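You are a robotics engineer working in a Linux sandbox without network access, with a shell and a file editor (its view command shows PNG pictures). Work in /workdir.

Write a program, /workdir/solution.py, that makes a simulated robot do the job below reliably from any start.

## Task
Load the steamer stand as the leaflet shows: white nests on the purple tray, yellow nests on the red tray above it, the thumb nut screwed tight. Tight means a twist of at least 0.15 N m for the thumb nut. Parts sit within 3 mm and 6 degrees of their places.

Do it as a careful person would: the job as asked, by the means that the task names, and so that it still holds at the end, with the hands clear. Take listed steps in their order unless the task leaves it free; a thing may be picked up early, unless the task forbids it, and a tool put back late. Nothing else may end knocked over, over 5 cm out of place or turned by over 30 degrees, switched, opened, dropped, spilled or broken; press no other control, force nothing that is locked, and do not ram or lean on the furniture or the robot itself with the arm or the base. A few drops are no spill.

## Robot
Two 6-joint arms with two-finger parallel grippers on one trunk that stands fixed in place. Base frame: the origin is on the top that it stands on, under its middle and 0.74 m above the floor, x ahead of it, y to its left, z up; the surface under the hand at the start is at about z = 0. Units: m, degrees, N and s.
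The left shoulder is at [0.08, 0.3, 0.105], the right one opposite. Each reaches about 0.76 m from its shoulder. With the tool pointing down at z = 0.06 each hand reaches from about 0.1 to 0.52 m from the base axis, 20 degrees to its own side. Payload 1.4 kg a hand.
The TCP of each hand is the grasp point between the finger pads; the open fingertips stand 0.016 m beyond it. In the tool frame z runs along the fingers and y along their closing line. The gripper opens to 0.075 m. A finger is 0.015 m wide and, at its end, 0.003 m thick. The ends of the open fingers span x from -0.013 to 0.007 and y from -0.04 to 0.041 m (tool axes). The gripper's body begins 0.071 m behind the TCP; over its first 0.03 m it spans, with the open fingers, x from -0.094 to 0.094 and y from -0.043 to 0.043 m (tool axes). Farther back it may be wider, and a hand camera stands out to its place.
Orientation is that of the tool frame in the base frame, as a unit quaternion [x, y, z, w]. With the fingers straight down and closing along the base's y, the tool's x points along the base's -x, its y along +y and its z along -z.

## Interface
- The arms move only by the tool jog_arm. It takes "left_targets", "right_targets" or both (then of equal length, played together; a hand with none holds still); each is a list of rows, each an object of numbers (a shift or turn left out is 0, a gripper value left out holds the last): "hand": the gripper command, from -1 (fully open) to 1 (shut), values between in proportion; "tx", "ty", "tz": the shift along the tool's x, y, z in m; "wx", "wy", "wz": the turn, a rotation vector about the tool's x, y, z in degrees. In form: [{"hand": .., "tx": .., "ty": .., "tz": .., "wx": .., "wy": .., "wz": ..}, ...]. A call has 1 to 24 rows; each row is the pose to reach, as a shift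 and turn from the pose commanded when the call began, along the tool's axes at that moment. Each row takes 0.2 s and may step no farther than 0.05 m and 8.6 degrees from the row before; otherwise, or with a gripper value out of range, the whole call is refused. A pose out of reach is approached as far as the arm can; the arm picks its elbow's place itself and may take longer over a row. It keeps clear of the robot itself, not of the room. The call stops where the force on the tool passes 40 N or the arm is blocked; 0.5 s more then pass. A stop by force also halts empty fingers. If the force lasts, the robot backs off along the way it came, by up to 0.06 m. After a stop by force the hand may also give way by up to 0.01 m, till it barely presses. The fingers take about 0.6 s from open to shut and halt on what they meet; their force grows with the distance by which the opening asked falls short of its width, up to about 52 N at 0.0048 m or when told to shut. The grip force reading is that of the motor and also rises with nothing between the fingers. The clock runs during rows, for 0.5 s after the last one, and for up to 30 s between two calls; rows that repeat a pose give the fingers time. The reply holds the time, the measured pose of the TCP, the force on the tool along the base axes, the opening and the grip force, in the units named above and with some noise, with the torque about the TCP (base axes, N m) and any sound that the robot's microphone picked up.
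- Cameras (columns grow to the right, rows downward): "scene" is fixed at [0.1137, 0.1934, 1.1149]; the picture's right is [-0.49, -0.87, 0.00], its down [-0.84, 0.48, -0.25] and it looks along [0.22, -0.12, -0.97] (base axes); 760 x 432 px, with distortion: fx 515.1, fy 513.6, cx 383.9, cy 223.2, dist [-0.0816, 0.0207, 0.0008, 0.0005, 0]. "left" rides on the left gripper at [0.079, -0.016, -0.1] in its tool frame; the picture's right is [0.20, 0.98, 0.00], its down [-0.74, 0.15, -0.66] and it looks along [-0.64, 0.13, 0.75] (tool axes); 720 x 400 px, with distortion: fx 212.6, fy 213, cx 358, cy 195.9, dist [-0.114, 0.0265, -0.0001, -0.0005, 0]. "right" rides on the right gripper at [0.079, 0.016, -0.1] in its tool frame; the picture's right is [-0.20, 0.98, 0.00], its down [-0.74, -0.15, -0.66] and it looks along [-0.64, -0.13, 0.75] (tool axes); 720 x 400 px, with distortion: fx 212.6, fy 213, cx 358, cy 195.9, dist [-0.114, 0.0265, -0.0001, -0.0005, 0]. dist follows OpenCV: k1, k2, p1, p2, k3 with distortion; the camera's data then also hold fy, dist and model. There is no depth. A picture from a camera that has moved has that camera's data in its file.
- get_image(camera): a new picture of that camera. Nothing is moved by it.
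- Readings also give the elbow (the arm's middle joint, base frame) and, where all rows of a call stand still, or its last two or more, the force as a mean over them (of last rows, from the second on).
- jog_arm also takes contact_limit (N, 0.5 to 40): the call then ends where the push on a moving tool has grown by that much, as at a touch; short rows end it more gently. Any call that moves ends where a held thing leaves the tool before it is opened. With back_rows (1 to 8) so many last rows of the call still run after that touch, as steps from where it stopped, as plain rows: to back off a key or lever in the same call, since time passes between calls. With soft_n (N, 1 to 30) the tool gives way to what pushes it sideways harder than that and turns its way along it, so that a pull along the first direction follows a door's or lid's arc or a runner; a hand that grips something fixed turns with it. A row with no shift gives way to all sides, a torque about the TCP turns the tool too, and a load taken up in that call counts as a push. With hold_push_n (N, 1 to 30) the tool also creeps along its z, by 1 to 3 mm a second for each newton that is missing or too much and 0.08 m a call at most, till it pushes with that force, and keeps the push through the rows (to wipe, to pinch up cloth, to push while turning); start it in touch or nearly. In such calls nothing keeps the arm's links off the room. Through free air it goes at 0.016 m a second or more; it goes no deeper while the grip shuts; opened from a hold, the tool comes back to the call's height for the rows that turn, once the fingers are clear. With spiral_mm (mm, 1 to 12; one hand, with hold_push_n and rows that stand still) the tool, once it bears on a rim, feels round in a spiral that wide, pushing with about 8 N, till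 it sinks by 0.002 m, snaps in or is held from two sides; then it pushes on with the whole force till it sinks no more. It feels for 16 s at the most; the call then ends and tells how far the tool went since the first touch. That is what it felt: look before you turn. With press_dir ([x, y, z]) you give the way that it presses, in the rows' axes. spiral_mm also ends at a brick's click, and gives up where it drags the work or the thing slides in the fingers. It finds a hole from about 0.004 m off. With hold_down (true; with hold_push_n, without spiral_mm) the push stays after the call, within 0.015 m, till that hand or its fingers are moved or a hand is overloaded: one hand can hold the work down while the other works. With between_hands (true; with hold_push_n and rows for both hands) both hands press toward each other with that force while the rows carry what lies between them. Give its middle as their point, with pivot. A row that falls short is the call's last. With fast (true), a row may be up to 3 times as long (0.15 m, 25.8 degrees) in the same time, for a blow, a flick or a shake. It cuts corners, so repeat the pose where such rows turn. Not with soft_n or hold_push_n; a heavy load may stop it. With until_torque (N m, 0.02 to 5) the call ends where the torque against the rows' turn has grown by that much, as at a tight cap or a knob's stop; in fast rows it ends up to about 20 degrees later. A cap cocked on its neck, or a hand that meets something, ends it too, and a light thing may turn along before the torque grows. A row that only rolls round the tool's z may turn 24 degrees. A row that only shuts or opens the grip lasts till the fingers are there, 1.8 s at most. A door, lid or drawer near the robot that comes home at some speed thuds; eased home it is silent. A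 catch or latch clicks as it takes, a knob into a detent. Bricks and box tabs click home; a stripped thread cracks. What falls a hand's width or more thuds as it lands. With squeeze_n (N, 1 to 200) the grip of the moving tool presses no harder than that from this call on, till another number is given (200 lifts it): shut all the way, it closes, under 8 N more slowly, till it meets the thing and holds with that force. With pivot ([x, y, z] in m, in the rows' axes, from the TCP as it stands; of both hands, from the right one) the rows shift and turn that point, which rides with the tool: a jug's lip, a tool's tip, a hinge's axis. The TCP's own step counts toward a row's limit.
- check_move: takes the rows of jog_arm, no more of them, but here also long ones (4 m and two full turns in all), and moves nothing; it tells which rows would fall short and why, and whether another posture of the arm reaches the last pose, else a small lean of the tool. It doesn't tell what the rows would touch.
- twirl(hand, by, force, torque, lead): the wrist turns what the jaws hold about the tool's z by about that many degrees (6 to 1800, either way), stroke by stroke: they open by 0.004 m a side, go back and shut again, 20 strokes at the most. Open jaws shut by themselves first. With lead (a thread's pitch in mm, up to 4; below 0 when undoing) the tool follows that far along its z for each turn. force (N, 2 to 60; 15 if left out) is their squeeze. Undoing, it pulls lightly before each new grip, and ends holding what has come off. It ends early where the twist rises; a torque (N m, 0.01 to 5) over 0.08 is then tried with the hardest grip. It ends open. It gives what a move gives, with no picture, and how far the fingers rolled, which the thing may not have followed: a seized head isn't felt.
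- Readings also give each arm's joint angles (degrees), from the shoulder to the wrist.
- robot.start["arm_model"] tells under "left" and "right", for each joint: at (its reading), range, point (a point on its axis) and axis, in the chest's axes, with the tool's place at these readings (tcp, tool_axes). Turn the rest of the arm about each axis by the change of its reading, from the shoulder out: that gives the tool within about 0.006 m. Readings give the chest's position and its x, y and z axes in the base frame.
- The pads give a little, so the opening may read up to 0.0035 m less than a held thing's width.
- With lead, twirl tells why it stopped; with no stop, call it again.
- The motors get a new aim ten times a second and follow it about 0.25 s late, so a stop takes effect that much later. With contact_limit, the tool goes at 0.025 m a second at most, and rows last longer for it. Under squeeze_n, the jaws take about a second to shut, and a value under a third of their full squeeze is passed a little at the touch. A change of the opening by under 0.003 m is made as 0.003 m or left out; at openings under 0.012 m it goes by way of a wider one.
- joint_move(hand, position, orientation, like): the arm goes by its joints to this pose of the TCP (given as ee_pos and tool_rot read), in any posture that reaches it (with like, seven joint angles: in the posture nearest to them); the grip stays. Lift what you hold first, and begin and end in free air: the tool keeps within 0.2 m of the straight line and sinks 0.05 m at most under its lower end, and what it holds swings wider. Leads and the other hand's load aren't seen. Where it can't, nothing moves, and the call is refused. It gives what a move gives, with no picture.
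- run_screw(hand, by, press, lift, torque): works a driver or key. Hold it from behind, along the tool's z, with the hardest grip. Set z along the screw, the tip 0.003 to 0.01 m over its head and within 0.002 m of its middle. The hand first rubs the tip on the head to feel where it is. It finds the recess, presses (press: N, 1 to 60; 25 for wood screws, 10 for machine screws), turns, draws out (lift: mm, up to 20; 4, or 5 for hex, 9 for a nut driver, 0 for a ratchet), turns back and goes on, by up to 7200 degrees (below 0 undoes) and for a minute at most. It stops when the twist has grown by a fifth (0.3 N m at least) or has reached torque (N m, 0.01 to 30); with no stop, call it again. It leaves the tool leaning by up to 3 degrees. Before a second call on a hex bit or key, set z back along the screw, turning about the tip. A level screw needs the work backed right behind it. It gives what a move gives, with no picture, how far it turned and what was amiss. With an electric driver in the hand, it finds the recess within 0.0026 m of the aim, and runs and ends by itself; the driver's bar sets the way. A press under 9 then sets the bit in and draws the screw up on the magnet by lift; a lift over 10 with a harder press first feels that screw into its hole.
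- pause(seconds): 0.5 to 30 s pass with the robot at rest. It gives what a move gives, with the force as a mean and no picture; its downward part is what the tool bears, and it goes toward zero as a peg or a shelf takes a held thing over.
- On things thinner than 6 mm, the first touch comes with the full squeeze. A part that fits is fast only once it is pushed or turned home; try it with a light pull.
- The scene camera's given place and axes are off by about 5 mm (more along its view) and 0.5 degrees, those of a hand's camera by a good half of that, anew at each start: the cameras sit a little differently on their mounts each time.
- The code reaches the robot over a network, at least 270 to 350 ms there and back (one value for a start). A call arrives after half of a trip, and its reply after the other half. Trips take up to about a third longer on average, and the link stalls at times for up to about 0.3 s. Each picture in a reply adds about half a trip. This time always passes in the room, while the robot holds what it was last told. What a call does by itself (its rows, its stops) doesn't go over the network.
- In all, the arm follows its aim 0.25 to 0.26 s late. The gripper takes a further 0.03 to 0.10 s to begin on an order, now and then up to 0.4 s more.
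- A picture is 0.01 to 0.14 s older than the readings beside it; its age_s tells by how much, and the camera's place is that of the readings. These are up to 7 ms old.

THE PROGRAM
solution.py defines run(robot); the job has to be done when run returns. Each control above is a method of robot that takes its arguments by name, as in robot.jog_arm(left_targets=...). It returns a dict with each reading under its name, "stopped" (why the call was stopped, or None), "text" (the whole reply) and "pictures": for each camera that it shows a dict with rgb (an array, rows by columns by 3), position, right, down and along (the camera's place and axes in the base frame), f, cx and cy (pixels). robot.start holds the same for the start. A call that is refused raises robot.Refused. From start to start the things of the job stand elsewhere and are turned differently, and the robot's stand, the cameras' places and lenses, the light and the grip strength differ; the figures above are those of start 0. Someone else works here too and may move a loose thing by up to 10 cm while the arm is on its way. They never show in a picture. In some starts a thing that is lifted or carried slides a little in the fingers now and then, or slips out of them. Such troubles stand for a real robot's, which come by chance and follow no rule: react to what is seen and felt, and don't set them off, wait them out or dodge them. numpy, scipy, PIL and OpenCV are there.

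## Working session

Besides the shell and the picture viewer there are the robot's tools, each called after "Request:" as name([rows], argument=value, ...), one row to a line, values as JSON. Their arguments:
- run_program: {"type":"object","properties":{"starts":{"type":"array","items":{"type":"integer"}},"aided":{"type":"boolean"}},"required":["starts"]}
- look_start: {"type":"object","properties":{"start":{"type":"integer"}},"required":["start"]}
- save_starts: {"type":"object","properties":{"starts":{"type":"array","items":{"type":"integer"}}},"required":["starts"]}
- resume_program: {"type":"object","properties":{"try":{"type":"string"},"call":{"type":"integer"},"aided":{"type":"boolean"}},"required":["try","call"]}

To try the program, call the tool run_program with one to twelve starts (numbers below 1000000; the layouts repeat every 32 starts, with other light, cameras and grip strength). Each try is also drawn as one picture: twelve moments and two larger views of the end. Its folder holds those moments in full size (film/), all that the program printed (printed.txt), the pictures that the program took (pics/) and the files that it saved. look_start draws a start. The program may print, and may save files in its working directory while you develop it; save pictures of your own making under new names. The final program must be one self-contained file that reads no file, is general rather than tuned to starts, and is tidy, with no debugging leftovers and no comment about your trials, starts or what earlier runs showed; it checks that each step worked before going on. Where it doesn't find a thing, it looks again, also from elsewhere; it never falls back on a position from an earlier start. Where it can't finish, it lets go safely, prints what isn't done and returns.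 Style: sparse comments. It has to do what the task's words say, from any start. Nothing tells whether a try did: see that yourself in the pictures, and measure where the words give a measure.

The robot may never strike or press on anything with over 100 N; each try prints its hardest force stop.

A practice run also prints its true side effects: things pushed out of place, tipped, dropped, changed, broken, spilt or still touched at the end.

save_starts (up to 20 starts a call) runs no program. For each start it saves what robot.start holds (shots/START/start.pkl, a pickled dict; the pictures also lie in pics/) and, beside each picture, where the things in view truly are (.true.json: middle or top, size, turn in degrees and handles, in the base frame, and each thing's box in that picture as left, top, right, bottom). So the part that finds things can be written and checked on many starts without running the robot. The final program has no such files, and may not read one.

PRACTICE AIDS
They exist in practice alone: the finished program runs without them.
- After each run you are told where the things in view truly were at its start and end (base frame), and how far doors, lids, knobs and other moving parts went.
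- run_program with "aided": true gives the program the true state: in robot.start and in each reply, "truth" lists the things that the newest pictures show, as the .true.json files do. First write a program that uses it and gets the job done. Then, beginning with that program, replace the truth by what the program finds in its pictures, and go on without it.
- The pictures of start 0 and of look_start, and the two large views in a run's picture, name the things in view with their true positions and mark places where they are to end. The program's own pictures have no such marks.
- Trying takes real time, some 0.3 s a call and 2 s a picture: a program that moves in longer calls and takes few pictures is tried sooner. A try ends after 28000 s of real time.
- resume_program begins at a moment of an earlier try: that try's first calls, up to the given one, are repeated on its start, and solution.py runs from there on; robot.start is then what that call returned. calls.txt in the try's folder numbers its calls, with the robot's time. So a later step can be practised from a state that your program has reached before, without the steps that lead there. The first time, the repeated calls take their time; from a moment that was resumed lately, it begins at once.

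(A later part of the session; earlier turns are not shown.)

View /workdir/runs/010_start14/film.png

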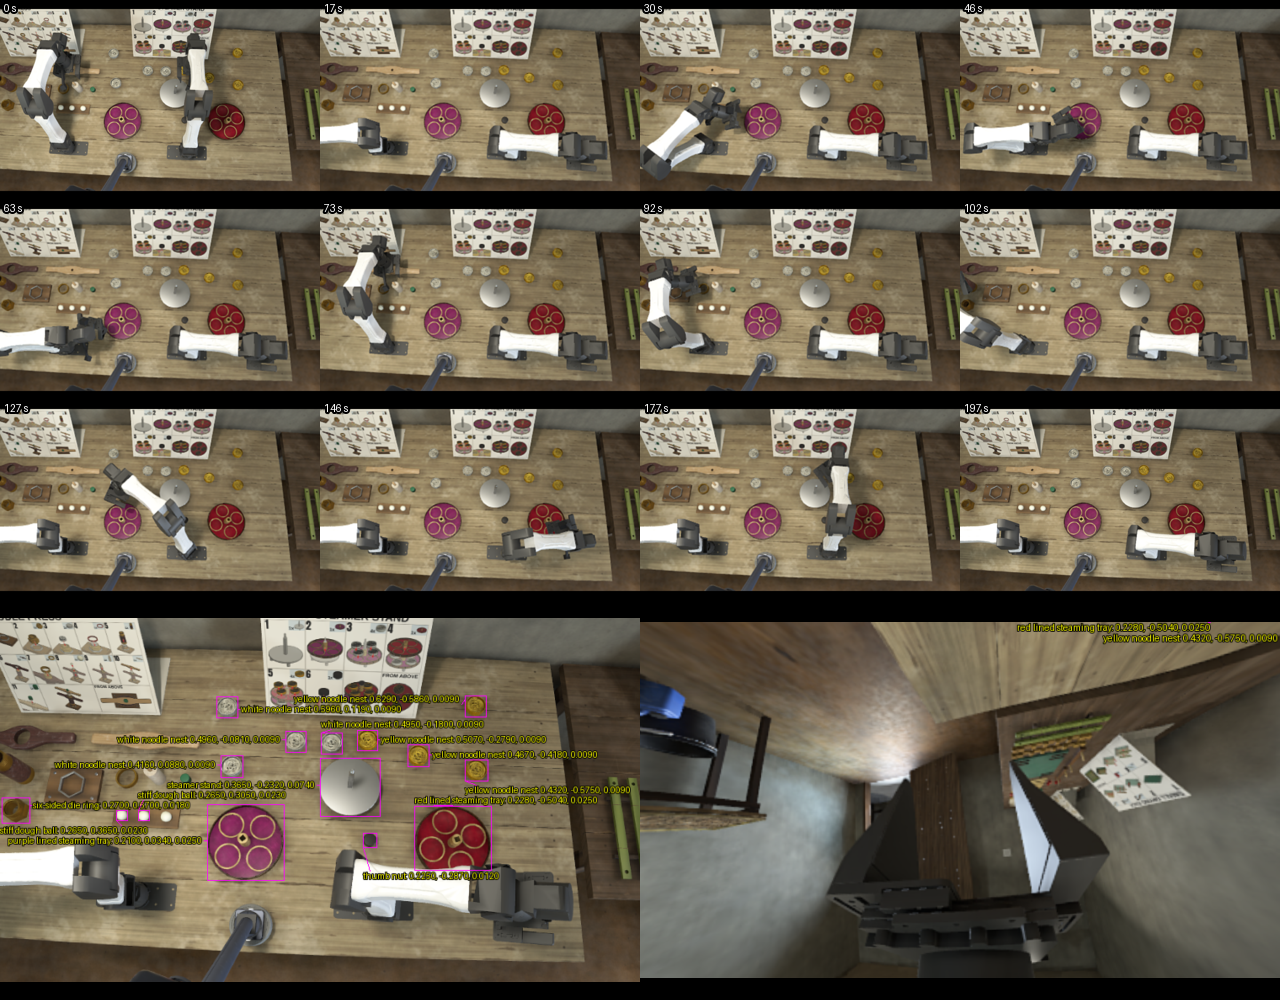

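```bash
cd /workdir && wc -l src/*.py dev/*.py && cat src/a_geo.py src/b_arm.py
```

```text
   103 src/a_geo.py
   258 src/b_arm.py
   262 src/c_see.py
    96 src/d_map.py
   181 src/e_room.py
   170 src/f_eyes.py
    72 dev/base.py
     9 dev/build.py
   100 dev/debug.py
    48 dev/kin.py
    24 dev/lib.py
    15 dev/mont.py
     7 dev/t1.py
    18 dev/t10.py
    12 dev/t11.py
    23 dev/t12.py
    13 dev/t13.py
    18 dev/t14.py
    65 dev/t2.py
    19 dev/t3.py
    64 dev/t4.py
    16 dev/t5.py
     9 dev/t6.py
    10 dev/t7.py
    18 dev/t8.py
    42 dev/t9.py
    17 dev/tab.py
    36 dev/trayfit0.py
    26 dev/u1.py
    28 dev/u2.py
    17 dev/u3.py
    25 dev/u4.py
    12 dev/u5.py
    17 dev/u6.py
    17 dev/u7.py
    31 dev/u8.py
    32 dev/vis0.py
    21 dev/x1.py
  1951 total
"""Load the steamer stand: purple tray, white nests, red tray, yellow nests, thumb nut.

The arms' readings are only roughly true, so the program keeps a model of their errors and
fits it, together with the places of the parts, to everything that the cameras measure.
"""
import itertools

import cv2
import numpy as np
from scipy.spatial.transform import Rotation

DEG = np.pi / 180
UP = np.array([0., 0., 1.])

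# Sizes of the parts, in m. Each part's frame lies in the middle of its underside.
TRAY_R, TRAY_H, FLOOR_R, FLOOR_Z, HUB_R = .098, .05, .094, .005, .0135
POCKET_AT, RING_IN, RING_OUT, RING_Z = .058, .029, .0338, .0088
DISC_R, DISC_Z, POST_HALF, POST_Z, STUD_R, STUD_Z = .08, .032, .006, .1245, .004, .148
NEST_R, NEST_H = .028, .018
NUT_R, NUT_H = .017, .024
FINGER_END, WIDE_OPEN = .016, .075


class Trouble(Exception):
    """A step did not work; it may be tried again."""


# ---------------------------------------------------------------- geometry

def norm(v):
    return np.linalg.norm(v, axis=-1)


def unit(v):
    return v / (norm(v)[..., None] + 1e-12)


def vec(*parts):
    return np.stack(np.broadcast_arrays(*parts), -1).astype(float)


def polar(angle):
    return vec(np.cos(angle), np.sin(angle), 0)


def wrap(angle, period=2 * np.pi):
    return (angle + period / 2) % period - period / 2


def motion(shift, turn=(0., 0., 0.)):
    """4 x 4 poses from shifts and rotation vectors."""
    shift, turn = np.broadcast_arrays(np.asarray(shift, float), np.asarray(turn, float))
    T = np.tile(np.eye(4), shift.shape[:-1] + (1, 1))
    T[..., :3, :3] = Rotation.from_rotvec(turn.reshape(-1, 3).copy()).as_matrix().reshape(shift.shape + (3,))
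    T[..., :3, 3] = shift
    return T


def twist(T):
    """Shift and rotation vector of poses that turn by well under half a turn."""
    sine = vec(T[..., 2, 1] - T[..., 1, 2], T[..., 0, 2] - T[..., 2, 0], T[..., 1, 0] - T[..., 0, 1]) / 2
    angle = np.arctan2(norm(sine), (T[..., 0, 0] + T[..., 1, 1] + T[..., 2, 2] - 1) / 2)
    return np.concatenate([T[..., :3, 3], unit(sine) * angle[..., None]], -1)


def inverse(T):
    out = T.copy()
    out[..., :3, :3] = np.swapaxes(T[..., :3, :3], -1, -2)
    out[..., :3, 3:] = -out[..., :3, :3] @ T[..., :3, 3:]
    return out


def apply(T, points):
    return points @ np.swapaxes(T[..., :3, :3], -1, -2) + (T[..., None, :3, 3] if T.ndim > 2 else T[:3, 3])


def from_axes(place, axes):
    return motion(place, Rotation.from_matrix(np.array(axes, float).T).as_rotvec())


def upright(place, yaw=0.):
    return motion(place, vec(0, 0, yaw))


def yaw_of(T):
    return np.arctan2(T[..., 1, 0], T[..., 0, 0])


def lean_of(T):
    return np.arccos(np.clip(T[..., 2, 2], -1, 1))


def tool_pose(place, heading, tilt):
    """Fingers down, tilted toward `heading` about their level closing line; the camera trails."""
    return upright(place, heading) @ motion(np.zeros(3), vec(0, np.pi - np.asarray(tilt), 0))


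def raised(T, height):
    return motion(vec(0, 0, height)) @ T


def grid(*axes):
    return [a.ravel() for a in np.meshgrid(*axes, indexing='ij')]


# ---------------------------------------------------------------- arms

JOINTS = [0, 1, 3, 4, 5, 6]
# Spread of an arm's errors: joint offsets, sag of four joints, base pose, camera mount.
ARM_SPREAD = np.r_[[2.5 * DEG] * 6, .015, .015, .15, .15, [.007] * 3, [.8 * DEG] * 3, [.003] * 3, [.3 * DEG] * 3]
SCENE_SPREAD = np.r_[.005, .005, .012, [.5 * DEG] * 3]


def hand_spheres(width, side):
    """Spheres (x, y, z, radius) that fill the hand, in the tool frame."""
    out = []
    for z in (.014, .009, .003, -.004, -.012, -.021, -.031, -.042, -.053):
        r = np.interp(z, [-.05, -.03, .016], [.012, .007, .0015])
        back = np.interp(z, [-.061, -.05, -.034, -.014, .016], [-.094, -.065, -.045, -.024, -.006])
        for x in np.linspace(back + r, .006 - r, 2 + int((.006 - back - 2 * r) / max(.007, 1.3 * r))):
            out += [(x, s * (width / 2 + r), z, r) for s in (-1, 1)]
    half = max(.032, width / 2 + .016)
    out += [(x, y, -.075, .013) for x in np.linspace(-.082, -.005, 6) for y in np.linspace(-half, half, 7)]
    out += [(-.044, 0, z, .033) for z in (-.1, -.125, -.15, -.175)] + [(-.08, 0, -.1, .018)]
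    out += [(x, -.013 * side, -.105, .007) for x in np.linspace(-.01, .055, 7)]
    return np.array(out + [(.079, -.016 * side, -.1, .023)])


class Arm:
    """One arm: kinematics with and without its errors, and moves that allow for joint friction."""

    def __init__(self, robot, name):
        start, model = robot.start, robot.start['arm_model'][name]
        self.robot, self.name, self.side = robot, name, 1 if name == 'left' else -1
        self.at = np.array(model['at'])[JOINTS] * DEG
        self.low, self.high = np.array(model['range'])[JOINTS].T * DEG
        self.points = np.array(model['point'])[JOINTS] + start['chest position']
        self.axes = unit(np.array(model['axis'])[JOINTS])
        self.screws = np.zeros((6, 4, 4))
        self.screws[:, :3, :3] = np.cross(np.eye(3), self.axes[:, None])
        self.screws[:, :3, 3] = np.cross(self.points, self.axes)
        self.flange = from_axes(np.add(model['tcp'], start['chest position']), model['tool_axes'])
        self.mount = inverse(self.flange) @ camera_pose(start['pictures'][name])
        self.base = self.points[0] * [1, 1, 0]
        self.errors = np.zeros(len(ARM_SPREAD))
        self.drag = np.tile([.35, .85, .85, .65, .65, .65], (2, 1)) * DEG
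        self.q, self.aim, self.adrift = self.at.copy(), self.at.copy(), True
        self.width, self.reply, self.load = start[name + '_width'], start, None

    def links(self, q, errors=None):
        if errors is not None:
            at, along = self.joints(self.links(q))
            masses = np.stack([at[..., 1:3, :].mean(-2), at[..., 2:4, :].mean(-2), at[..., 4, :], at[..., 5, :]], -2)
            levers = masses[..., None, :, :] - at[..., 1:5, None, :]
            weight = np.array([[1.5, 1, .9, .7], [0, 1, .9, .7], [0, 0, .9, .7], [0, 0, 0, .7]])
            torque = (np.cross((levers * weight[..., None]).sum(-2), -UP) * along[..., 1:5, :]).sum(-1)
            sag = torque * errors[..., 6:10]
            q = q + errors[..., :6] + np.concatenate([0 * sag[..., :1], sag, 0 * sag[..., :1]], -1)
            T = motion(self.points[0] + errors[..., 10:13], errors[..., 13:16]) @ motion(-self.points[0])
        else:
            T = np.eye(4)
        out = []
        for i, screw in enumerate(self.screws):
            angle = (q[..., i] - self.at[i])[..., None, None]
            T = T @ (np.eye(4) + np.sin(angle) * screw + (1 - np.cos(angle)) * (screw @ screw))
            out.append(T)
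        return np.stack(out, -3)

    def joints(self, links):
        turn = links[..., :3, :3]
        return (turn @ self.points[..., None])[..., 0] + links[..., :3, 3], (turn @ self.axes[..., None])[..., 0]

    def read_pose(self, q):
        return self.links(q)[..., 5, :, :] @ self.flange

    def tool(self, q=None):
        return self.links(self.q if q is None else q, self.errors)[..., 5, :, :] @ self.flange

    def eye(self, q, errors=None):
        errors = self.errors if errors is None else errors
        return self.links(q, errors)[..., 5, :, :] @ self.flange @ self.lens(errors)

    def lens(self, errors=None):
        errors = self.errors if errors is None else errors
        return motion(errors[..., 16:19]) @ self.mount @ motion(np.zeros(3), errors[..., 19:])

    def jacobian(self, links, point):
        at, along = self.joints(links)
        return np.swapaxes(np.concatenate([np.cross(along, point[..., None, :] - at), along], -1), -1, -2)

    def solve(self, goal, q=None, true=True, margin=3 * DEG):
        """Joint readings at which the tool is at `goal`, and whether there are any."""
        low, high = self.low + margin, self.high - margin
        low[2] += 3 * margin
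        if q is None:
            bearing = np.arctan2(goal[..., 1, 3] - self.base[1], goal[..., 0, 3] - self.base[0])
            roll = wrap(np.arctan2(-goal[..., 0, 1], goal[..., 1, 1]) - bearing)
            q = vec(bearing * np.sign(self.axes[0, 2]), .3, 1.4, 1, np.pi / 2, roll * np.sign(self.axes[5, 2]))
        q = np.clip(np.broadcast_to(q, goal.shape[:-2] + (6,)), low, high)
        for _ in range(16):
            links = self.links(q, self.errors if true else None)
            T = links[..., 5, :, :] @ self.flange
            miss = np.concatenate([(goal - T)[..., :3, 3], twist(goal @ inverse(T))[..., 3:]], -1)
            if np.abs(miss).max() < 1e-5:
                break
            J = self.jacobian(links, T[..., :3, 3])
            Jt = np.swapaxes(J, -1, -2)
            step = np.linalg.solve(Jt @ J + 1e-4 * np.eye(6), Jt @ miss[..., None])[..., 0]
            q = np.clip(q + step / np.maximum(1, np.abs(step).max(-1, keepdims=True) / .5), low, high)
        return q, np.abs(miss).max(-1) < 5e-4

    def spheres(self, q, width=None, load=None):
        """Centres and radii of spheres round the hand, its load and the arm."""
        links = self.links(q, self.errors)
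        hand = hand_spheres(self.width if width is None else width, self.side)
        if load is not None:
            hand = np.vstack([hand, load])
        at, _ = self.joints(links)
        share = np.linspace(0, 1, 7)[:, None]
        limbs = [at[..., i:i + 1, :] * (1 - share) + at[..., i + 1:i + 2, :] * share for i in (2, 1)]
        centres = [apply(links[..., 5, :, :] @ self.flange, hand[:, :3]), at[..., 4:5, :]] + limbs
        return np.concatenate(centres, -2), np.r_[hand[:, 3], [.04] * 15]

    def call(self, control, **arguments):
        reply = self.reply = getattr(self.robot, control)(**arguments)
        read = motion(reply[self.name + '_ee_pos'], Rotation.from_quat(reply[self.name + '_tool_rot']).as_rotvec())
        self.q = self.solve(read, np.array(reply[self.name + '_joint angles'])[JOINTS] * DEG, False, -DEG)[0]
        self.width = reply[self.name + '_width']
        return reply

    def lose_aim(self):
        self.aim, self.adrift = self.q.copy(), True

    def find_aim(self):
        """Rows count from the commanded pose, which only a joint move sets outright."""
        self.aim = np.clip(self.q, self.low + DEG, self.high - DEG)
        T = self.read_pose(self.aim)
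        self.call('joint_move', hand=self.name, position=T[:3, 3].tolist(),
                  orientation=Rotation.from_matrix(T[:3, :3]).as_quat().tolist())
        self.adrift = False

    def send(self, aims, widths=None, **options):
        aims = np.clip(aims, self.low + .3 * DEG, self.high - .3 * DEG)
        T = inverse(self.read_pose(self.aim)) @ self.read_pose(aims)
        turns = Rotation.from_matrix(T[:, :3, :3]).as_rotvec(degrees=True)
        rows = [dict(zip(('tx', 'ty', 'tz', 'wx', 'wy', 'wz'), row.tolist())) for row in np.c_[T[:, :3, 3], turns]]
        if widths is not None:
            for row, width in zip(rows, np.broadcast_to(widths, len(rows))):
                row['hand'] = float(np.clip(1 - 2 * width / WIDE_OPEN, -1, 1))
        reply = self.call('jog_arm', **{self.name + '_targets': rows}, **options)
        self.aim = aims[-1]
        why = reply['stopped'] or next((key for key in reply if 'out of reach' in key), None)
        if why:
            self.lose_aim()
            raise Trouble(f'the {self.name} arm stopped: {why}')

    def slack(self, q):
        """The aim at which friction alone holds the joints at q."""
        return q + (self.drag[0] - self.drag[1]) / 2

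    def push(self, way):
        """What the aim must lead by to keep the joints going that way."""
        return self.slack(0) + way * self.drag.mean(0)

    def learn_drag(self, goal, way):
        miss = np.clip((goal - self.q) * way, -.5 * DEG, .5 * DEG)
        self.drag += .6 * miss * np.array([way > .9, way < -.9])
        self.drag = np.clip(self.drag, -.4 * DEG, 2.5 * DEG)

    def follow(self, path, speed, width=None, free=True):
        """Run along closely spaced joint values, at no more than `speed` (m/s, at each of them)."""
        steps = self.lengths(path) + 1e-6
        speed = np.broadcast_to(speed, len(path))
        run = np.r_[0, np.cumsum(steps)]
        bound = np.r_[.02, speed[1:-1], .02] ** 2
        pace = np.sqrt((bound + .6 * np.abs(run - run[:, None])).min(1))
        times = np.r_[0, np.cumsum(2 * steps / (pace[1:] + pace[:-1]))]
        if times[-1] > 4.2 and len(path) > 2:
            half = int(np.clip(np.searchsorted(times, times[-1] / 2), 1, len(path) - 2))
            self.follow(path[:half + 1], speed[:half + 1], width, False)
            return self.follow(path[half:], speed[half:], width, free)
        count = min(21, int(np.ceil(times[-1] / .2)))
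        ticks = np.linspace(0, times[-1], count + 1)
        Q = np.stack([np.interp(ticks, times, column) for column in path.T], 1)
        rate = np.diff(Q, axis=0)
        ways = np.clip(np.cumsum(rate[:1], 0) / (.1 * DEG), -1, 1)
        for change in rate[1:]:
            ways = np.vstack([ways, np.clip(ways[-1] + change / (.1 * DEG), -1, 1)])
        lead = np.vstack([rate[1:], np.zeros(6)]) * [0, 0, 0, 1, 1, 1]
        aims = Q[1:] + lead + self.push(ways)
        self.send(np.vstack([aims, aims[-1], self.slack(Q[-1])]), width)
        if free:
            self.learn_drag(Q[-1], ways[-1])

    def lengths(self, path):
        T = self.read_pose(path)
        step = twist(inverse(T[..., :-1, :, :]) @ T[..., 1:, :, :])
        joints = np.abs(np.diff(path, axis=-2)).max(-1)
        return np.maximum(norm(step[..., :3]), np.maximum(.36 * norm(step[..., 3:]), .25 * joints))

    def line(self, goal, count=None):
        """Joint values along the straight way from here to a pose."""
        here = self.tool()
        turn = twist(inverse(here) @ goal)[3:]
        share = np.linspace(0, 1, count or 3 + int(norm((goal - here)[:3, 3]) / .004 + norm(turn) / DEG))[:, None]
        T = motion(share * (goal - here)[:3, 3]) @ here @ motion(np.zeros(3), share * turn)
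        path, reached = self.solve(T, self.q, margin=.5 * DEG)
        if not reached[2:].all():
            raise Trouble(f'the {self.name} arm cannot reach there')
        return path

    def glide(self, goal, speed=.05, width=None, free=True):
        self.follow(self.line(goal), speed, width, free)

    def nudge(self, change):
        way, goal = np.sign(change), self.q + change
        self.send(np.array([goal + self.push(way)] * 3 + [self.slack(goal)]))
        self.learn_drag(goal, way)

    def lowered(self, q, point, height):
        """q with the shoulder alone turned until `point` of the tool is at that height."""
        q = q.copy()
        for _ in range(3):
            links = self.links(q, self.errors)
            place = apply(links[5] @ self.flange, point)
            q[1] += (height - place[2]) / self.jacobian(links, place)[2, 1]
        return q

    def settle(self, goal, point=np.zeros(3), within=(.001, .0015, 1.5 * DEG), hover=False, tries=8):
        """Bring `point` of the tool to where it is at `goal`, within (across, height, angle).

        The large joints move in jerks, so the wrist takes up what they leave. With `hover`, the
        hand stays up, at a spot from which the shoulder alone will lower it to the goal.
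        """
        target = apply(goal, point)
        scale = 1 / np.repeat(within, [2, 1, 3])
        for attempt in range(tries + 1):
            q = self.lowered(self.q, point, target[2]) if hover else self.q
            links = self.links(q, self.errors)
            T = links[5] @ self.flange
            miss = np.r_[target - apply(T, point), twist(goal @ inverse(T))[3:]] * scale
            worst = max(norm(miss[:2]), abs(miss[2]), norm(miss[3:]))
            if worst < 1 or attempt == tries:
                return worst
            J = self.jacobian(links, apply(T, point)) * scale[:, None]
            jerk = np.array([.15, 0 if hover else .25, .3, .1, .1, .1]) * DEG * norm(J.T)
            best = None
            for chosen in itertools.product([False, True], repeat=6):
                chosen = np.array(chosen)
                change = np.zeros(6)
                change[chosen] = np.linalg.lstsq(J[:, chosen], miss, rcond=None)[0]
                cost = np.sum((miss - J @ change) ** 2) + np.sum(jerk[chosen] ** 2)
                if change[[0, 2, 3, 4, 5] if hover else slice(None)].any() and (best is None or cost < best[0]):
                    best = cost, change
            self.nudge(np.clip(best[1], -2.5 * DEG, 2.5 * DEG) * [1, not hover, 1, 1, 1, 1])

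    def rest(self):
        self.send(np.array([self.slack(self.q)]))

    def grip(self, width, squeeze=None):
        self.send(np.array([self.aim]), width, **({} if squeeze is None else {'squeeze_n': squeeze}))
```

```bash
cd /workdir && cat src/c_see.py src/d_map.py
```

```text
# ---------------------------------------------------------------- pictures

WOOD = np.array([150., 128., 95.])


def camera_pose(picture):
    return from_axes(picture['position'], [picture['right'], picture['down'], picture['along']])


def sample(image, pixels, how=cv2.INTER_LINEAR):
    flat = pixels.reshape(len(pixels), -1, 2).astype(np.float32)
    values = cv2.remap(image, flat[..., 0], flat[..., 1], how, borderMode=cv2.BORDER_REPLICATE)
    return values.reshape(pixels.shape[:-1] + image.shape[2:])


def blur(image, sigma):
    return cv2.GaussianBlur(image, (0, 0), sigma)


def wall(eye, middle, radius, low, high, outward, count, foot=None):
    """Where a round wall is seen to meet what lies outside (1) or inside (-1) it.

    Gives points, their tangents and the way toward that side.
    """
    out = polar(np.arange(count) * 2 * np.pi / count)
    top = middle + radius * out + high * UP
    bottom = middle + (foot or radius) * out + low * UP
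    seen = ((eye - top) * out).sum(1) * outward > -((foot or radius) - radius) * (eye - top)[:, 2] / (high - low)
    return np.where(seen[:, None], bottom, top), np.cross(UP, out), out * outward


def joined(*edges):
    return [np.vstack(part) for part in zip(*edges)]


def hidden(points, eye, cylinders):
    """Which points lie behind any of the upright cylinders (x, y, radius, bottom, top)."""
    if not len(cylinders):
        return np.zeros(len(points), bool)
    x, y, radius, bottom, top = np.asarray(cylinders, float).T[..., None]
    ray = eye - points
    ends = np.sort([(level - points[:, 2]) / (ray[:, 2] + 1e-9) for level in (bottom, top)], 0).clip(0, 1)
    offset = vec(x, y) - points[:, :2]
    along = np.clip((offset * ray[:, :2]).sum(-1) / (norm(ray[:, :2]) ** 2 + 1e-12), *ends)
    return ((norm(offset - along[..., None] * ray[:, :2]) < radius) & (ends[1] > ends[0])).any(0)


def pockets(tray):
    return apply(tray, POCKET_AT * polar(np.arange(4) * np.pi / 2))


def tray_edges(eye):
    rings = [wall(eye, middle, radius, FLOOR_Z, RING_Z, side, 40)
             for middle in pockets(np.eye(4)) for radius, side in ((RING_IN, -1), (RING_OUT, 1))]
    return joined(*rings)


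def outline(radius, low, high, foot=None):
    def edges(eye):
        points, along, out = wall(eye, 0, radius, low, high, 1, 90, foot)
        return points, along, -out
    return edges


EDGES = {'purple': tray_edges, 'red': tray_edges, 'stand': outline(.0797, DISC_Z - .001, DISC_Z),
         'white': outline(NEST_R, 0, NEST_H, .0272), 'yellow': outline(NEST_R, 0, NEST_H, .0272),
         'nut': outline(.0168, .007, .0228)}


# A colour mix in which each kind is brighter than its surround, and how far inside (px) its edge then shows.
MIXES = {'purple': ((1, -1, 0), 0), 'red': ((1, -1, 0), 0), 'stand': ((-1, 0, 1.5), .15),
         'white': ((-1, .3, 1.1), 0), 'yellow': ((0, 1, -1.4), .6), 'nut': ((-1, 0, 0), .4)}


def likeness(rgb, kind):
    """For each pixel, from 0 to 1, how much its colour is that of this kind of part."""
    red, green, blue = np.moveaxis(rgb, -1, 0)

    def over(value, level, soft):
        return np.clip((value - level) / soft + .5, 0, 1)

    if kind in ('purple', 'red'):
        purple = over(blue - green, .3 * (red - green), 4)
        return over(red, 1.6 * green + 8, 8) * over(blue, green - 8, 4) * (purple if kind == 'purple' else 1 - purple)
    if kind == 'yellow':
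        return over(green, 1.9 * blue + 8, 15) * over(green, .5 * red, 10)
    plain = over(green, .76 * red, 8) * over(1.12 * red + 4, green, 6)
    grey = over(blue / (red + 2), .74, .08) * plain
    if kind == 'nut':
        return np.maximum(grey * over(170, red, 50), plain * over(62, red, 20))
    return grey * over(red, 85 if kind == 'white' else 50, 30)


class Fit:
    """A part's pose in a camera's frame, with the equations (lhs @ twist = rhs) that its edges give."""

    def __init__(self, pose, lhs, rhs, found, sought):
        self.pose, self.lhs, self.rhs, self.found, self.sought = pose, lhs, rhs, found, sought

    def good(self, share=.5, least=25):
        return self.found >= max(least, share * self.sought)


class View:
    """A picture, with the best present guess at its camera's pose."""

    def __init__(self, name, picture, q, pose):
        self.name, self.q, self.pose = name, q, pose
        self.rgb = picture['rgb'].astype(np.float32)
        self.focal = np.array([picture['f'], picture.get('fy', picture['f'])])
        self.middle = np.array([picture['cx'], picture['cy']])
        self.bend = np.array(picture.get('dist', np.zeros(5)), float)
        self.size = np.array(self.rgb.shape[1::-1])
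        self.clear = np.ones(self.rgb.shape[:2], np.uint8)

    def project(self, points):
        """Pixels of points given in the camera's frame."""
        flat = points[..., :2] / np.maximum(points[..., 2:], 1e-3)
        x, y = flat[..., 0], flat[..., 1]
        rr = np.minimum(x * x + y * y, 1.6 * norm(self.size / 2 / self.focal) ** 2)
        k1, k2, p1, p2, k3 = self.bend
        skew = vec(2 * p1 * x * y + p2 * (rr + 2 * x * x), p1 * (rr + 2 * y * y) + 2 * p2 * x * y).clip(-.05, .05)
        return ((flat * (1 + rr * (k1 + rr * (k2 + rr * k3)))[..., None] + skew) * self.focal + self.middle).clip(-9999, 9999)

    def pixels(self, points):
        return self.project((points - self.pose[:3, 3]) @ self.pose[:3, :3])

    def shows(self, pixels, border=2):
        inside = ((pixels > border) & (pixels < self.size - 1 - border)).all(-1)
        column, row = np.moveaxis(np.clip(np.round(pixels), 0, self.size - 1).astype(int), -1, 0)
        return inside & (self.clear[row, column] > 0)

    def cover(self, centres, radii):
        """Mark the part of the picture that these spheres take up."""
        local = apply(inverse(self.pose), centres)
        for point, radius in zip(local, radii):
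            if point[2] > radius + .01:
                across = unit(np.cross(point, [1., 0, 0]))
                round_it = polar(np.arange(12) * np.pi / 6)[:, :2] @ np.array([across, np.cross(unit(point), across)])
                cv2.fillConvexPoly(self.clear, self.project(point + radius * round_it).round().astype(np.int32), 0)

    def plan(self, x, y, z):
        """The picture laid on the level plane at z (rows along x), and where it is valid."""
        pixels = self.pixels(vec(x[:, None], y, z))
        return sample(self.rgb, pixels), self.shows(pixels)

    def wood_gains(self):
        rgb, valid = self.plan(np.arange(.1, .55, .005), np.arange(-.55, .55, .005), 0)
        return WOOD / np.median(rgb[valid], 0)

    def edge_shifts(self, image, pixels, tangent, normal, span):
        """How far along each normal the image rises most steeply, and how steeply."""
        offsets = np.arange(-span - 2, span + 2.01, .25)
        strip = pixels[:, None, None] + offsets[:, None, None] * normal[:, None, None]
        profile = sample(image, strip + np.array([-.8, 0, .8])[:, None] * tangent[:, None, None], cv2.INTER_CUBIC)
        slope = np.gradient(cv2.GaussianBlur(profile.mean(-1), (13, 1), 2.2), .25, axis=1)
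        peak = 8 + (slope * np.exp(-.25 * (offsets / span) ** 2))[:, 8:-8].argmax(1)
        height = slope[np.arange(len(peak)), peak]
        weight = (slope - .6 * height[:, None]).clip(0) * (np.abs(offsets - offsets[peak, None]) < 2)
        return weight @ offsets / (weight.sum(1) + 1e-9), height

    def fit(self, kind, guess, spread, spans, covers=()):
        """Move a part's outline from `guess` onto its edges in the picture."""
        mix, inset = MIXES[kind]
        image = self.rgb @ np.array(mix, np.float32)
        prior = np.r_[spread, .25] ** -2.
        first = pose = inverse(self.pose) @ guess
        for span in spans:
            points, along, inward = EDGES[kind](inverse(pose)[:3, 3])
            pixels = self.project(apply(pose, points))
            tangent = unit(self.project(apply(pose, points + 1e-4 * along)) - pixels)
            normal = tangent[:, ::-1] * [1, -1]
            normal *= np.sign(((self.project(apply(pose, points + 1e-4 * inward)) - pixels) * normal).sum(1))[:, None]
            sought = self.shows(pixels + 2 * normal) & self.shows(pixels - 2 * normal)
            sought &= ~hidden(apply(self.pose @ pose, points), self.pose[:3, 3], covers)
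            shift, height = self.edge_shifts(image, pixels + inset * normal, tangent, normal, span)
            use = sought & (height > 2) & (np.abs(shift) < span)
            moved = self.project(apply(pose @ motion(1e-5 * np.eye(6)[:, :3], 1e-5 * np.eye(6)[:, 3:]), points))
            J, shift = np.c_[((moved - pixels) * normal).sum(-1).T / 1e-5, np.ones(len(points))][use], shift[use]
            pull, step = np.r_[twist(inverse(pose) @ first), 0] * prior, np.zeros(7)
            for softness in np.array([2, 1, .5, .3, .3]) * span:
                trust = (1 + ((shift - J @ step) / softness) ** 2) ** -2. / .45 ** 2
                lhs, rhs = J.T * trust @ J, J.T * trust @ shift
                step = np.linalg.solve(lhs + np.diag(prior), rhs + pull)
            pose = pose @ motion(step[:3], step[3:6])
        blend = lhs[:6, 6] / (lhs[6, 6] + prior[6])
        lhs, rhs = lhs[:6, :6] - np.outer(blend, lhs[6, :6]), rhs[:6] - blend * rhs[6]
        return Fit(pose, lhs, rhs - lhs @ step[:6], int((np.abs(shift - J @ step) < .7).sum()), int(sought.sum()))


def disc(radius, step, hole=-1.):
    reach = np.arange(-int(radius / step) - 1, int(radius / step) + 2) * step
    distance = np.hypot(reach[:, None], reach)
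    return (np.clip((radius - distance) / step + .5, 0, 1) * np.clip((distance - hole) / step + .5, 0, 1)).astype(np.float32)


def mean_under(kernel, image, valid):
    """Mean of the valid pixels under the kernel, and the share of them that is valid."""
    valid = valid.astype(np.float32)
    share = cv2.filter2D(valid, -1, kernel / kernel.sum(), borderType=cv2.BORDER_CONSTANT)
    total = cv2.filter2D(image.astype(np.float32) * valid, -1, kernel / kernel.sum(), borderType=cv2.BORDER_CONSTANT)
    return total / np.maximum(share, 1e-3), share


FACES = {'purple': (FLOOR_R, .007), 'red': (FLOOR_R, .007), 'stand': (DISC_R, DISC_Z),
         'white': (NEST_R, .012), 'yellow': (NEST_R, .012), 'nut': (NUT_R, .017)}


def spot(view, kind, near, reach, z=0.):
    """Scores and rough poses of what looks like this kind of part within `reach` of a place."""
    radius, height = FACES[kind]
    step = .002 if reach < .3 or radius < .05 else .004
    x, y = np.array(near)[:2, None] + np.arange(-reach - radius - .03, reach + radius + .03, step)
    rgb, valid = view.plan(x, y, z + height)
    like = likeness(rgb, kind)
    inside, share = mean_under(disc(radius - .002, step), like, valid)
    gap = .004 + .008 * norm((view.pose[:2, 3] - near[:2])) / view.pose[2, 3]
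    other = np.maximum(like, likeness(rgb, 'white')) if kind in ('yellow', 'nut') else like
    outside, seen = mean_under(disc(radius + gap + .012, step, radius + gap), other, valid)
    score = (inside - outside) * np.sqrt(np.minimum(share, 2 * seen).clip(0)) * (share > .35)
    score[np.hypot(x[:, None] - near[0], y - near[1]) > reach] = 0
    found = []
    while len(found) < 12 and score.max() > .2:
        i, j = np.unravel_index(score.argmax(), score.shape)
        found.append((float(score[i, j]), upright([x[i], y[j], z])))
        score[np.hypot(x[:, None] - x[i], y - y[j]) < 1.7 * radius] = 0
    if found and kind in ('purple', 'red'):
        dx, dy, yaw = grid(np.arange(-.016, .017, .002), np.arange(-.016, .017, .002), np.arange(0, 90, 3) * DEG)
        poses = upright(found[0][1][:3, 3] + vec(dx, dy, 0), yaw)
        rings = (pockets(np.eye(4))[:, None] + .0314 * polar(np.arange(16) * np.pi / 8)).reshape(-1, 3)
        pale = rgb[..., 1] / (rgb[..., 0] + 10)
        ridge = (blur(pale, .002 / step) - blur(pale, .007 / step)) * valid
        cells = (apply(poses, rings)[..., 1::-1] - [y[0], x[0]]) / step
        return [(found[0][0], poses[sample(ridge, cells).mean(1).argmax()])]
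    return found


POST_YAWS = np.arange(90) * DEG


def post_votes(view, place):
    """How well the edges of the stand's square post fit each of POST_YAWS."""
    toward = (view.pose[:3, 3] - place) * [1, 1, 0]
    across = np.cross(UP, unit(toward))
    offsets = np.arange(-.014, .0141, .0001)
    pixels = view.pixels(place + np.arange(DISC_Z + .008, POST_Z - .002, .001)[:, None, None] * UP + offsets[:, None] * across)
    rows = view.shows(pixels).all(1)
    if rows.sum() < 30:
        return 0 * POST_YAWS
    strip = cv2.GaussianBlur(sample(np.log(view.rgb + 10), pixels[rows], cv2.INTER_CUBIC), (0, 0), 2, sigmaY=1.5)
    slope = np.gradient(strip, axis=1)
    edge = np.sqrt(norm(slope) + 2 * np.abs(slope[..., 0] - slope[..., 2])).mean(0)
    edge -= blur(edge[None], 15)[0]
    corners = POST_HALF * 2 ** .5 * polar(POST_YAWS[:, None] + (np.arange(4) + .5) * np.pi / 2)
    nearness = corners @ unit(toward)
    sideways = corners @ across / (1 - nearness / norm(toward))
    in_sight = nearness > nearness.min(1, keepdims=True)
    slips = np.arange(-.0025, .0026, .0001)[:, None, None]
    votes = (np.interp(sideways + slips, offsets, edge) * in_sight).sum(-1) - 2 * (slips[..., 0] / .01) ** 2 * edge.std()
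    return votes.max(0) / edge.std()


# ---------------------------------------------------------------- calibration

class Mark:
    """A part during one spell in which it does not move."""

    def __init__(self, pose, height):
        self.pose = self.first = upright(np.r_[pose[:2, 3], height], yaw_of(pose))
        self.sightings = 0


class Survey:
    """Least squares over the errors of both arms and the scene camera and the poses of all marks."""

    MARK_SPREAD = np.array([.05, .05, .0003, .1 * DEG, .1 * DEG, .5])

    def __init__(self, arms, scene):
        self.arms, self.scene, self.scene_errors = arms, scene, np.zeros(6)
        size = len(ARM_SPREAD)
        self.slots = {'left': slice(0, size), 'right': slice(size, 2 * size), 'scene': slice(2 * size, 2 * size + 6)}
        self.spread = np.r_[ARM_SPREAD, ARM_SPREAD, SCENE_SPREAD]
        self.known, self.hints = np.diag(self.spread ** -2.), np.zeros(len(self.spread))
        self.covariance = self.given_marks = np.diag(self.spread ** 2)
        self.marks, self.sightings = [], []

    def errors(self, name):
        return self.scene_errors if name == 'scene' else self.arms[name].errors

    def eye(self, name, q, errors=None):
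        errors = self.errors(name) if errors is None else errors
        if name == 'scene':
            return self.scene @ motion(errors[..., :3], errors[..., 3:])
        return self.arms[name].eye(q, errors)

    def sensitivity(self, name, q, pose):
        """A world pose in the camera's frame, and how that changes with the camera's errors."""
        errors = self.errors(name)
        varied = errors + 1e-5 * np.eye(len(errors) + 1, len(errors), -1)
        seen = inverse(self.eye(name, q[..., None, :], varied)) @ pose[..., None, :, :]
        return seen[..., 0, :, :], np.swapaxes(twist(inverse(seen[..., :1, :, :]) @ seen[..., 1:, :, :]), -1, -2) / 1e-5

    def doubt(self, name, q, pose):
        """Spread of the pose in which the camera will see a thing that stands at `pose`."""
        J = self.sensitivity(name, q, pose)[1]
        return np.sqrt((J @ self.covariance[self.slots[name], self.slots[name]] * J).sum(-1))

    def novelty(self, name, q, pose):
        """How much a sighting from each of these postures would tell that is not yet known."""
        J = self.sensitivity(name, q, pose)[1] / np.repeat([.0005, .15 * DEG], 3)[:, None]
        slot = self.slots[name]
        return np.linalg.slogdet(np.eye(6) + J @ self.given_marks[slot, slot] @ np.swapaxes(J, -1, -2))[1]

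    def add(self, view, mark, fit, deep=.0003):
        """Take in a measurement; `deep` is how far it may be biased along the line of sight."""
        sight = unit(inverse(fit.pose)[:3, 3])
        noise = np.diag(np.r_[[.0002 ** 2] * 3, [(.08 * DEG) ** 2] * 3])
        noise[:3, :3] += deep ** 2 * np.outer(sight, sight)
        keep = np.linalg.inv(np.eye(6) + fit.lhs @ noise)
        self.sightings.append((view.name, view.q, mark, fit.pose, keep @ fit.lhs, keep @ fit.rhs))
        mark.sightings += 1
        if mark not in self.marks:
            self.marks.append(mark)
        self.solve()
        view.pose = self.eye(view.name, view.q)

    def solve(self):
        count = len(self.spread)
        for turn in range(4):
            errors = np.concatenate([self.errors(name) for name in self.slots])
            lhs = np.zeros((count + 6 * len(self.marks),) * 2)
            lhs[:count, :count] = self.known
            lhs[count:, count:] = np.diag(np.tile(self.MARK_SPREAD ** -2., len(self.marks)))
            pulls = [twist(inverse(mark.pose) @ mark.first) * self.MARK_SPREAD ** -2. for mark in self.marks]
            rhs = np.concatenate([self.hints - self.known @ errors] + pulls)
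            for name, slot in self.slots.items():
                mine = [s for s in self.sightings if s[0] == name]
                if not mine:
                    continue
                seen, slopes = self.sensitivity(name, np.array([s[1] for s in mine]), np.array([s[2].pose for s in mine]))
                for sighting, pose, slope in zip(mine, seen, slopes):
                    _, _, mark, measured, weight, pull = sighting
                    miss = twist(inverse(measured) @ pose)
                    fresh = turn < 2 and sighting is self.sightings[-1]
                    trust = 1 if fresh else 1 / (1 + max(0, miss @ weight @ miss - 2 * miss @ pull) / 25)
                    columns = np.r_[slot, count + 6 * self.marks.index(mark) + np.arange(6)]
                    J = np.c_[slope, np.eye(6)]
                    lhs[np.ix_(columns, columns)] += trust * J.T @ weight @ J
                    rhs[columns] += trust * J.T @ (pull - weight @ miss)
            step = np.linalg.solve(lhs, rhs)
            for name, slot in self.slots.items():
                self.errors(name)[:] += step[slot]
            for mark, change in zip(self.marks, step[count:].reshape(-1, 6)):
                mark.pose = mark.pose @ motion(change[:3], change[3:])
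        self.covariance = np.linalg.inv(lhs)[:count, :count]
        self.given_marks = np.linalg.inv(lhs[:count, :count])
```

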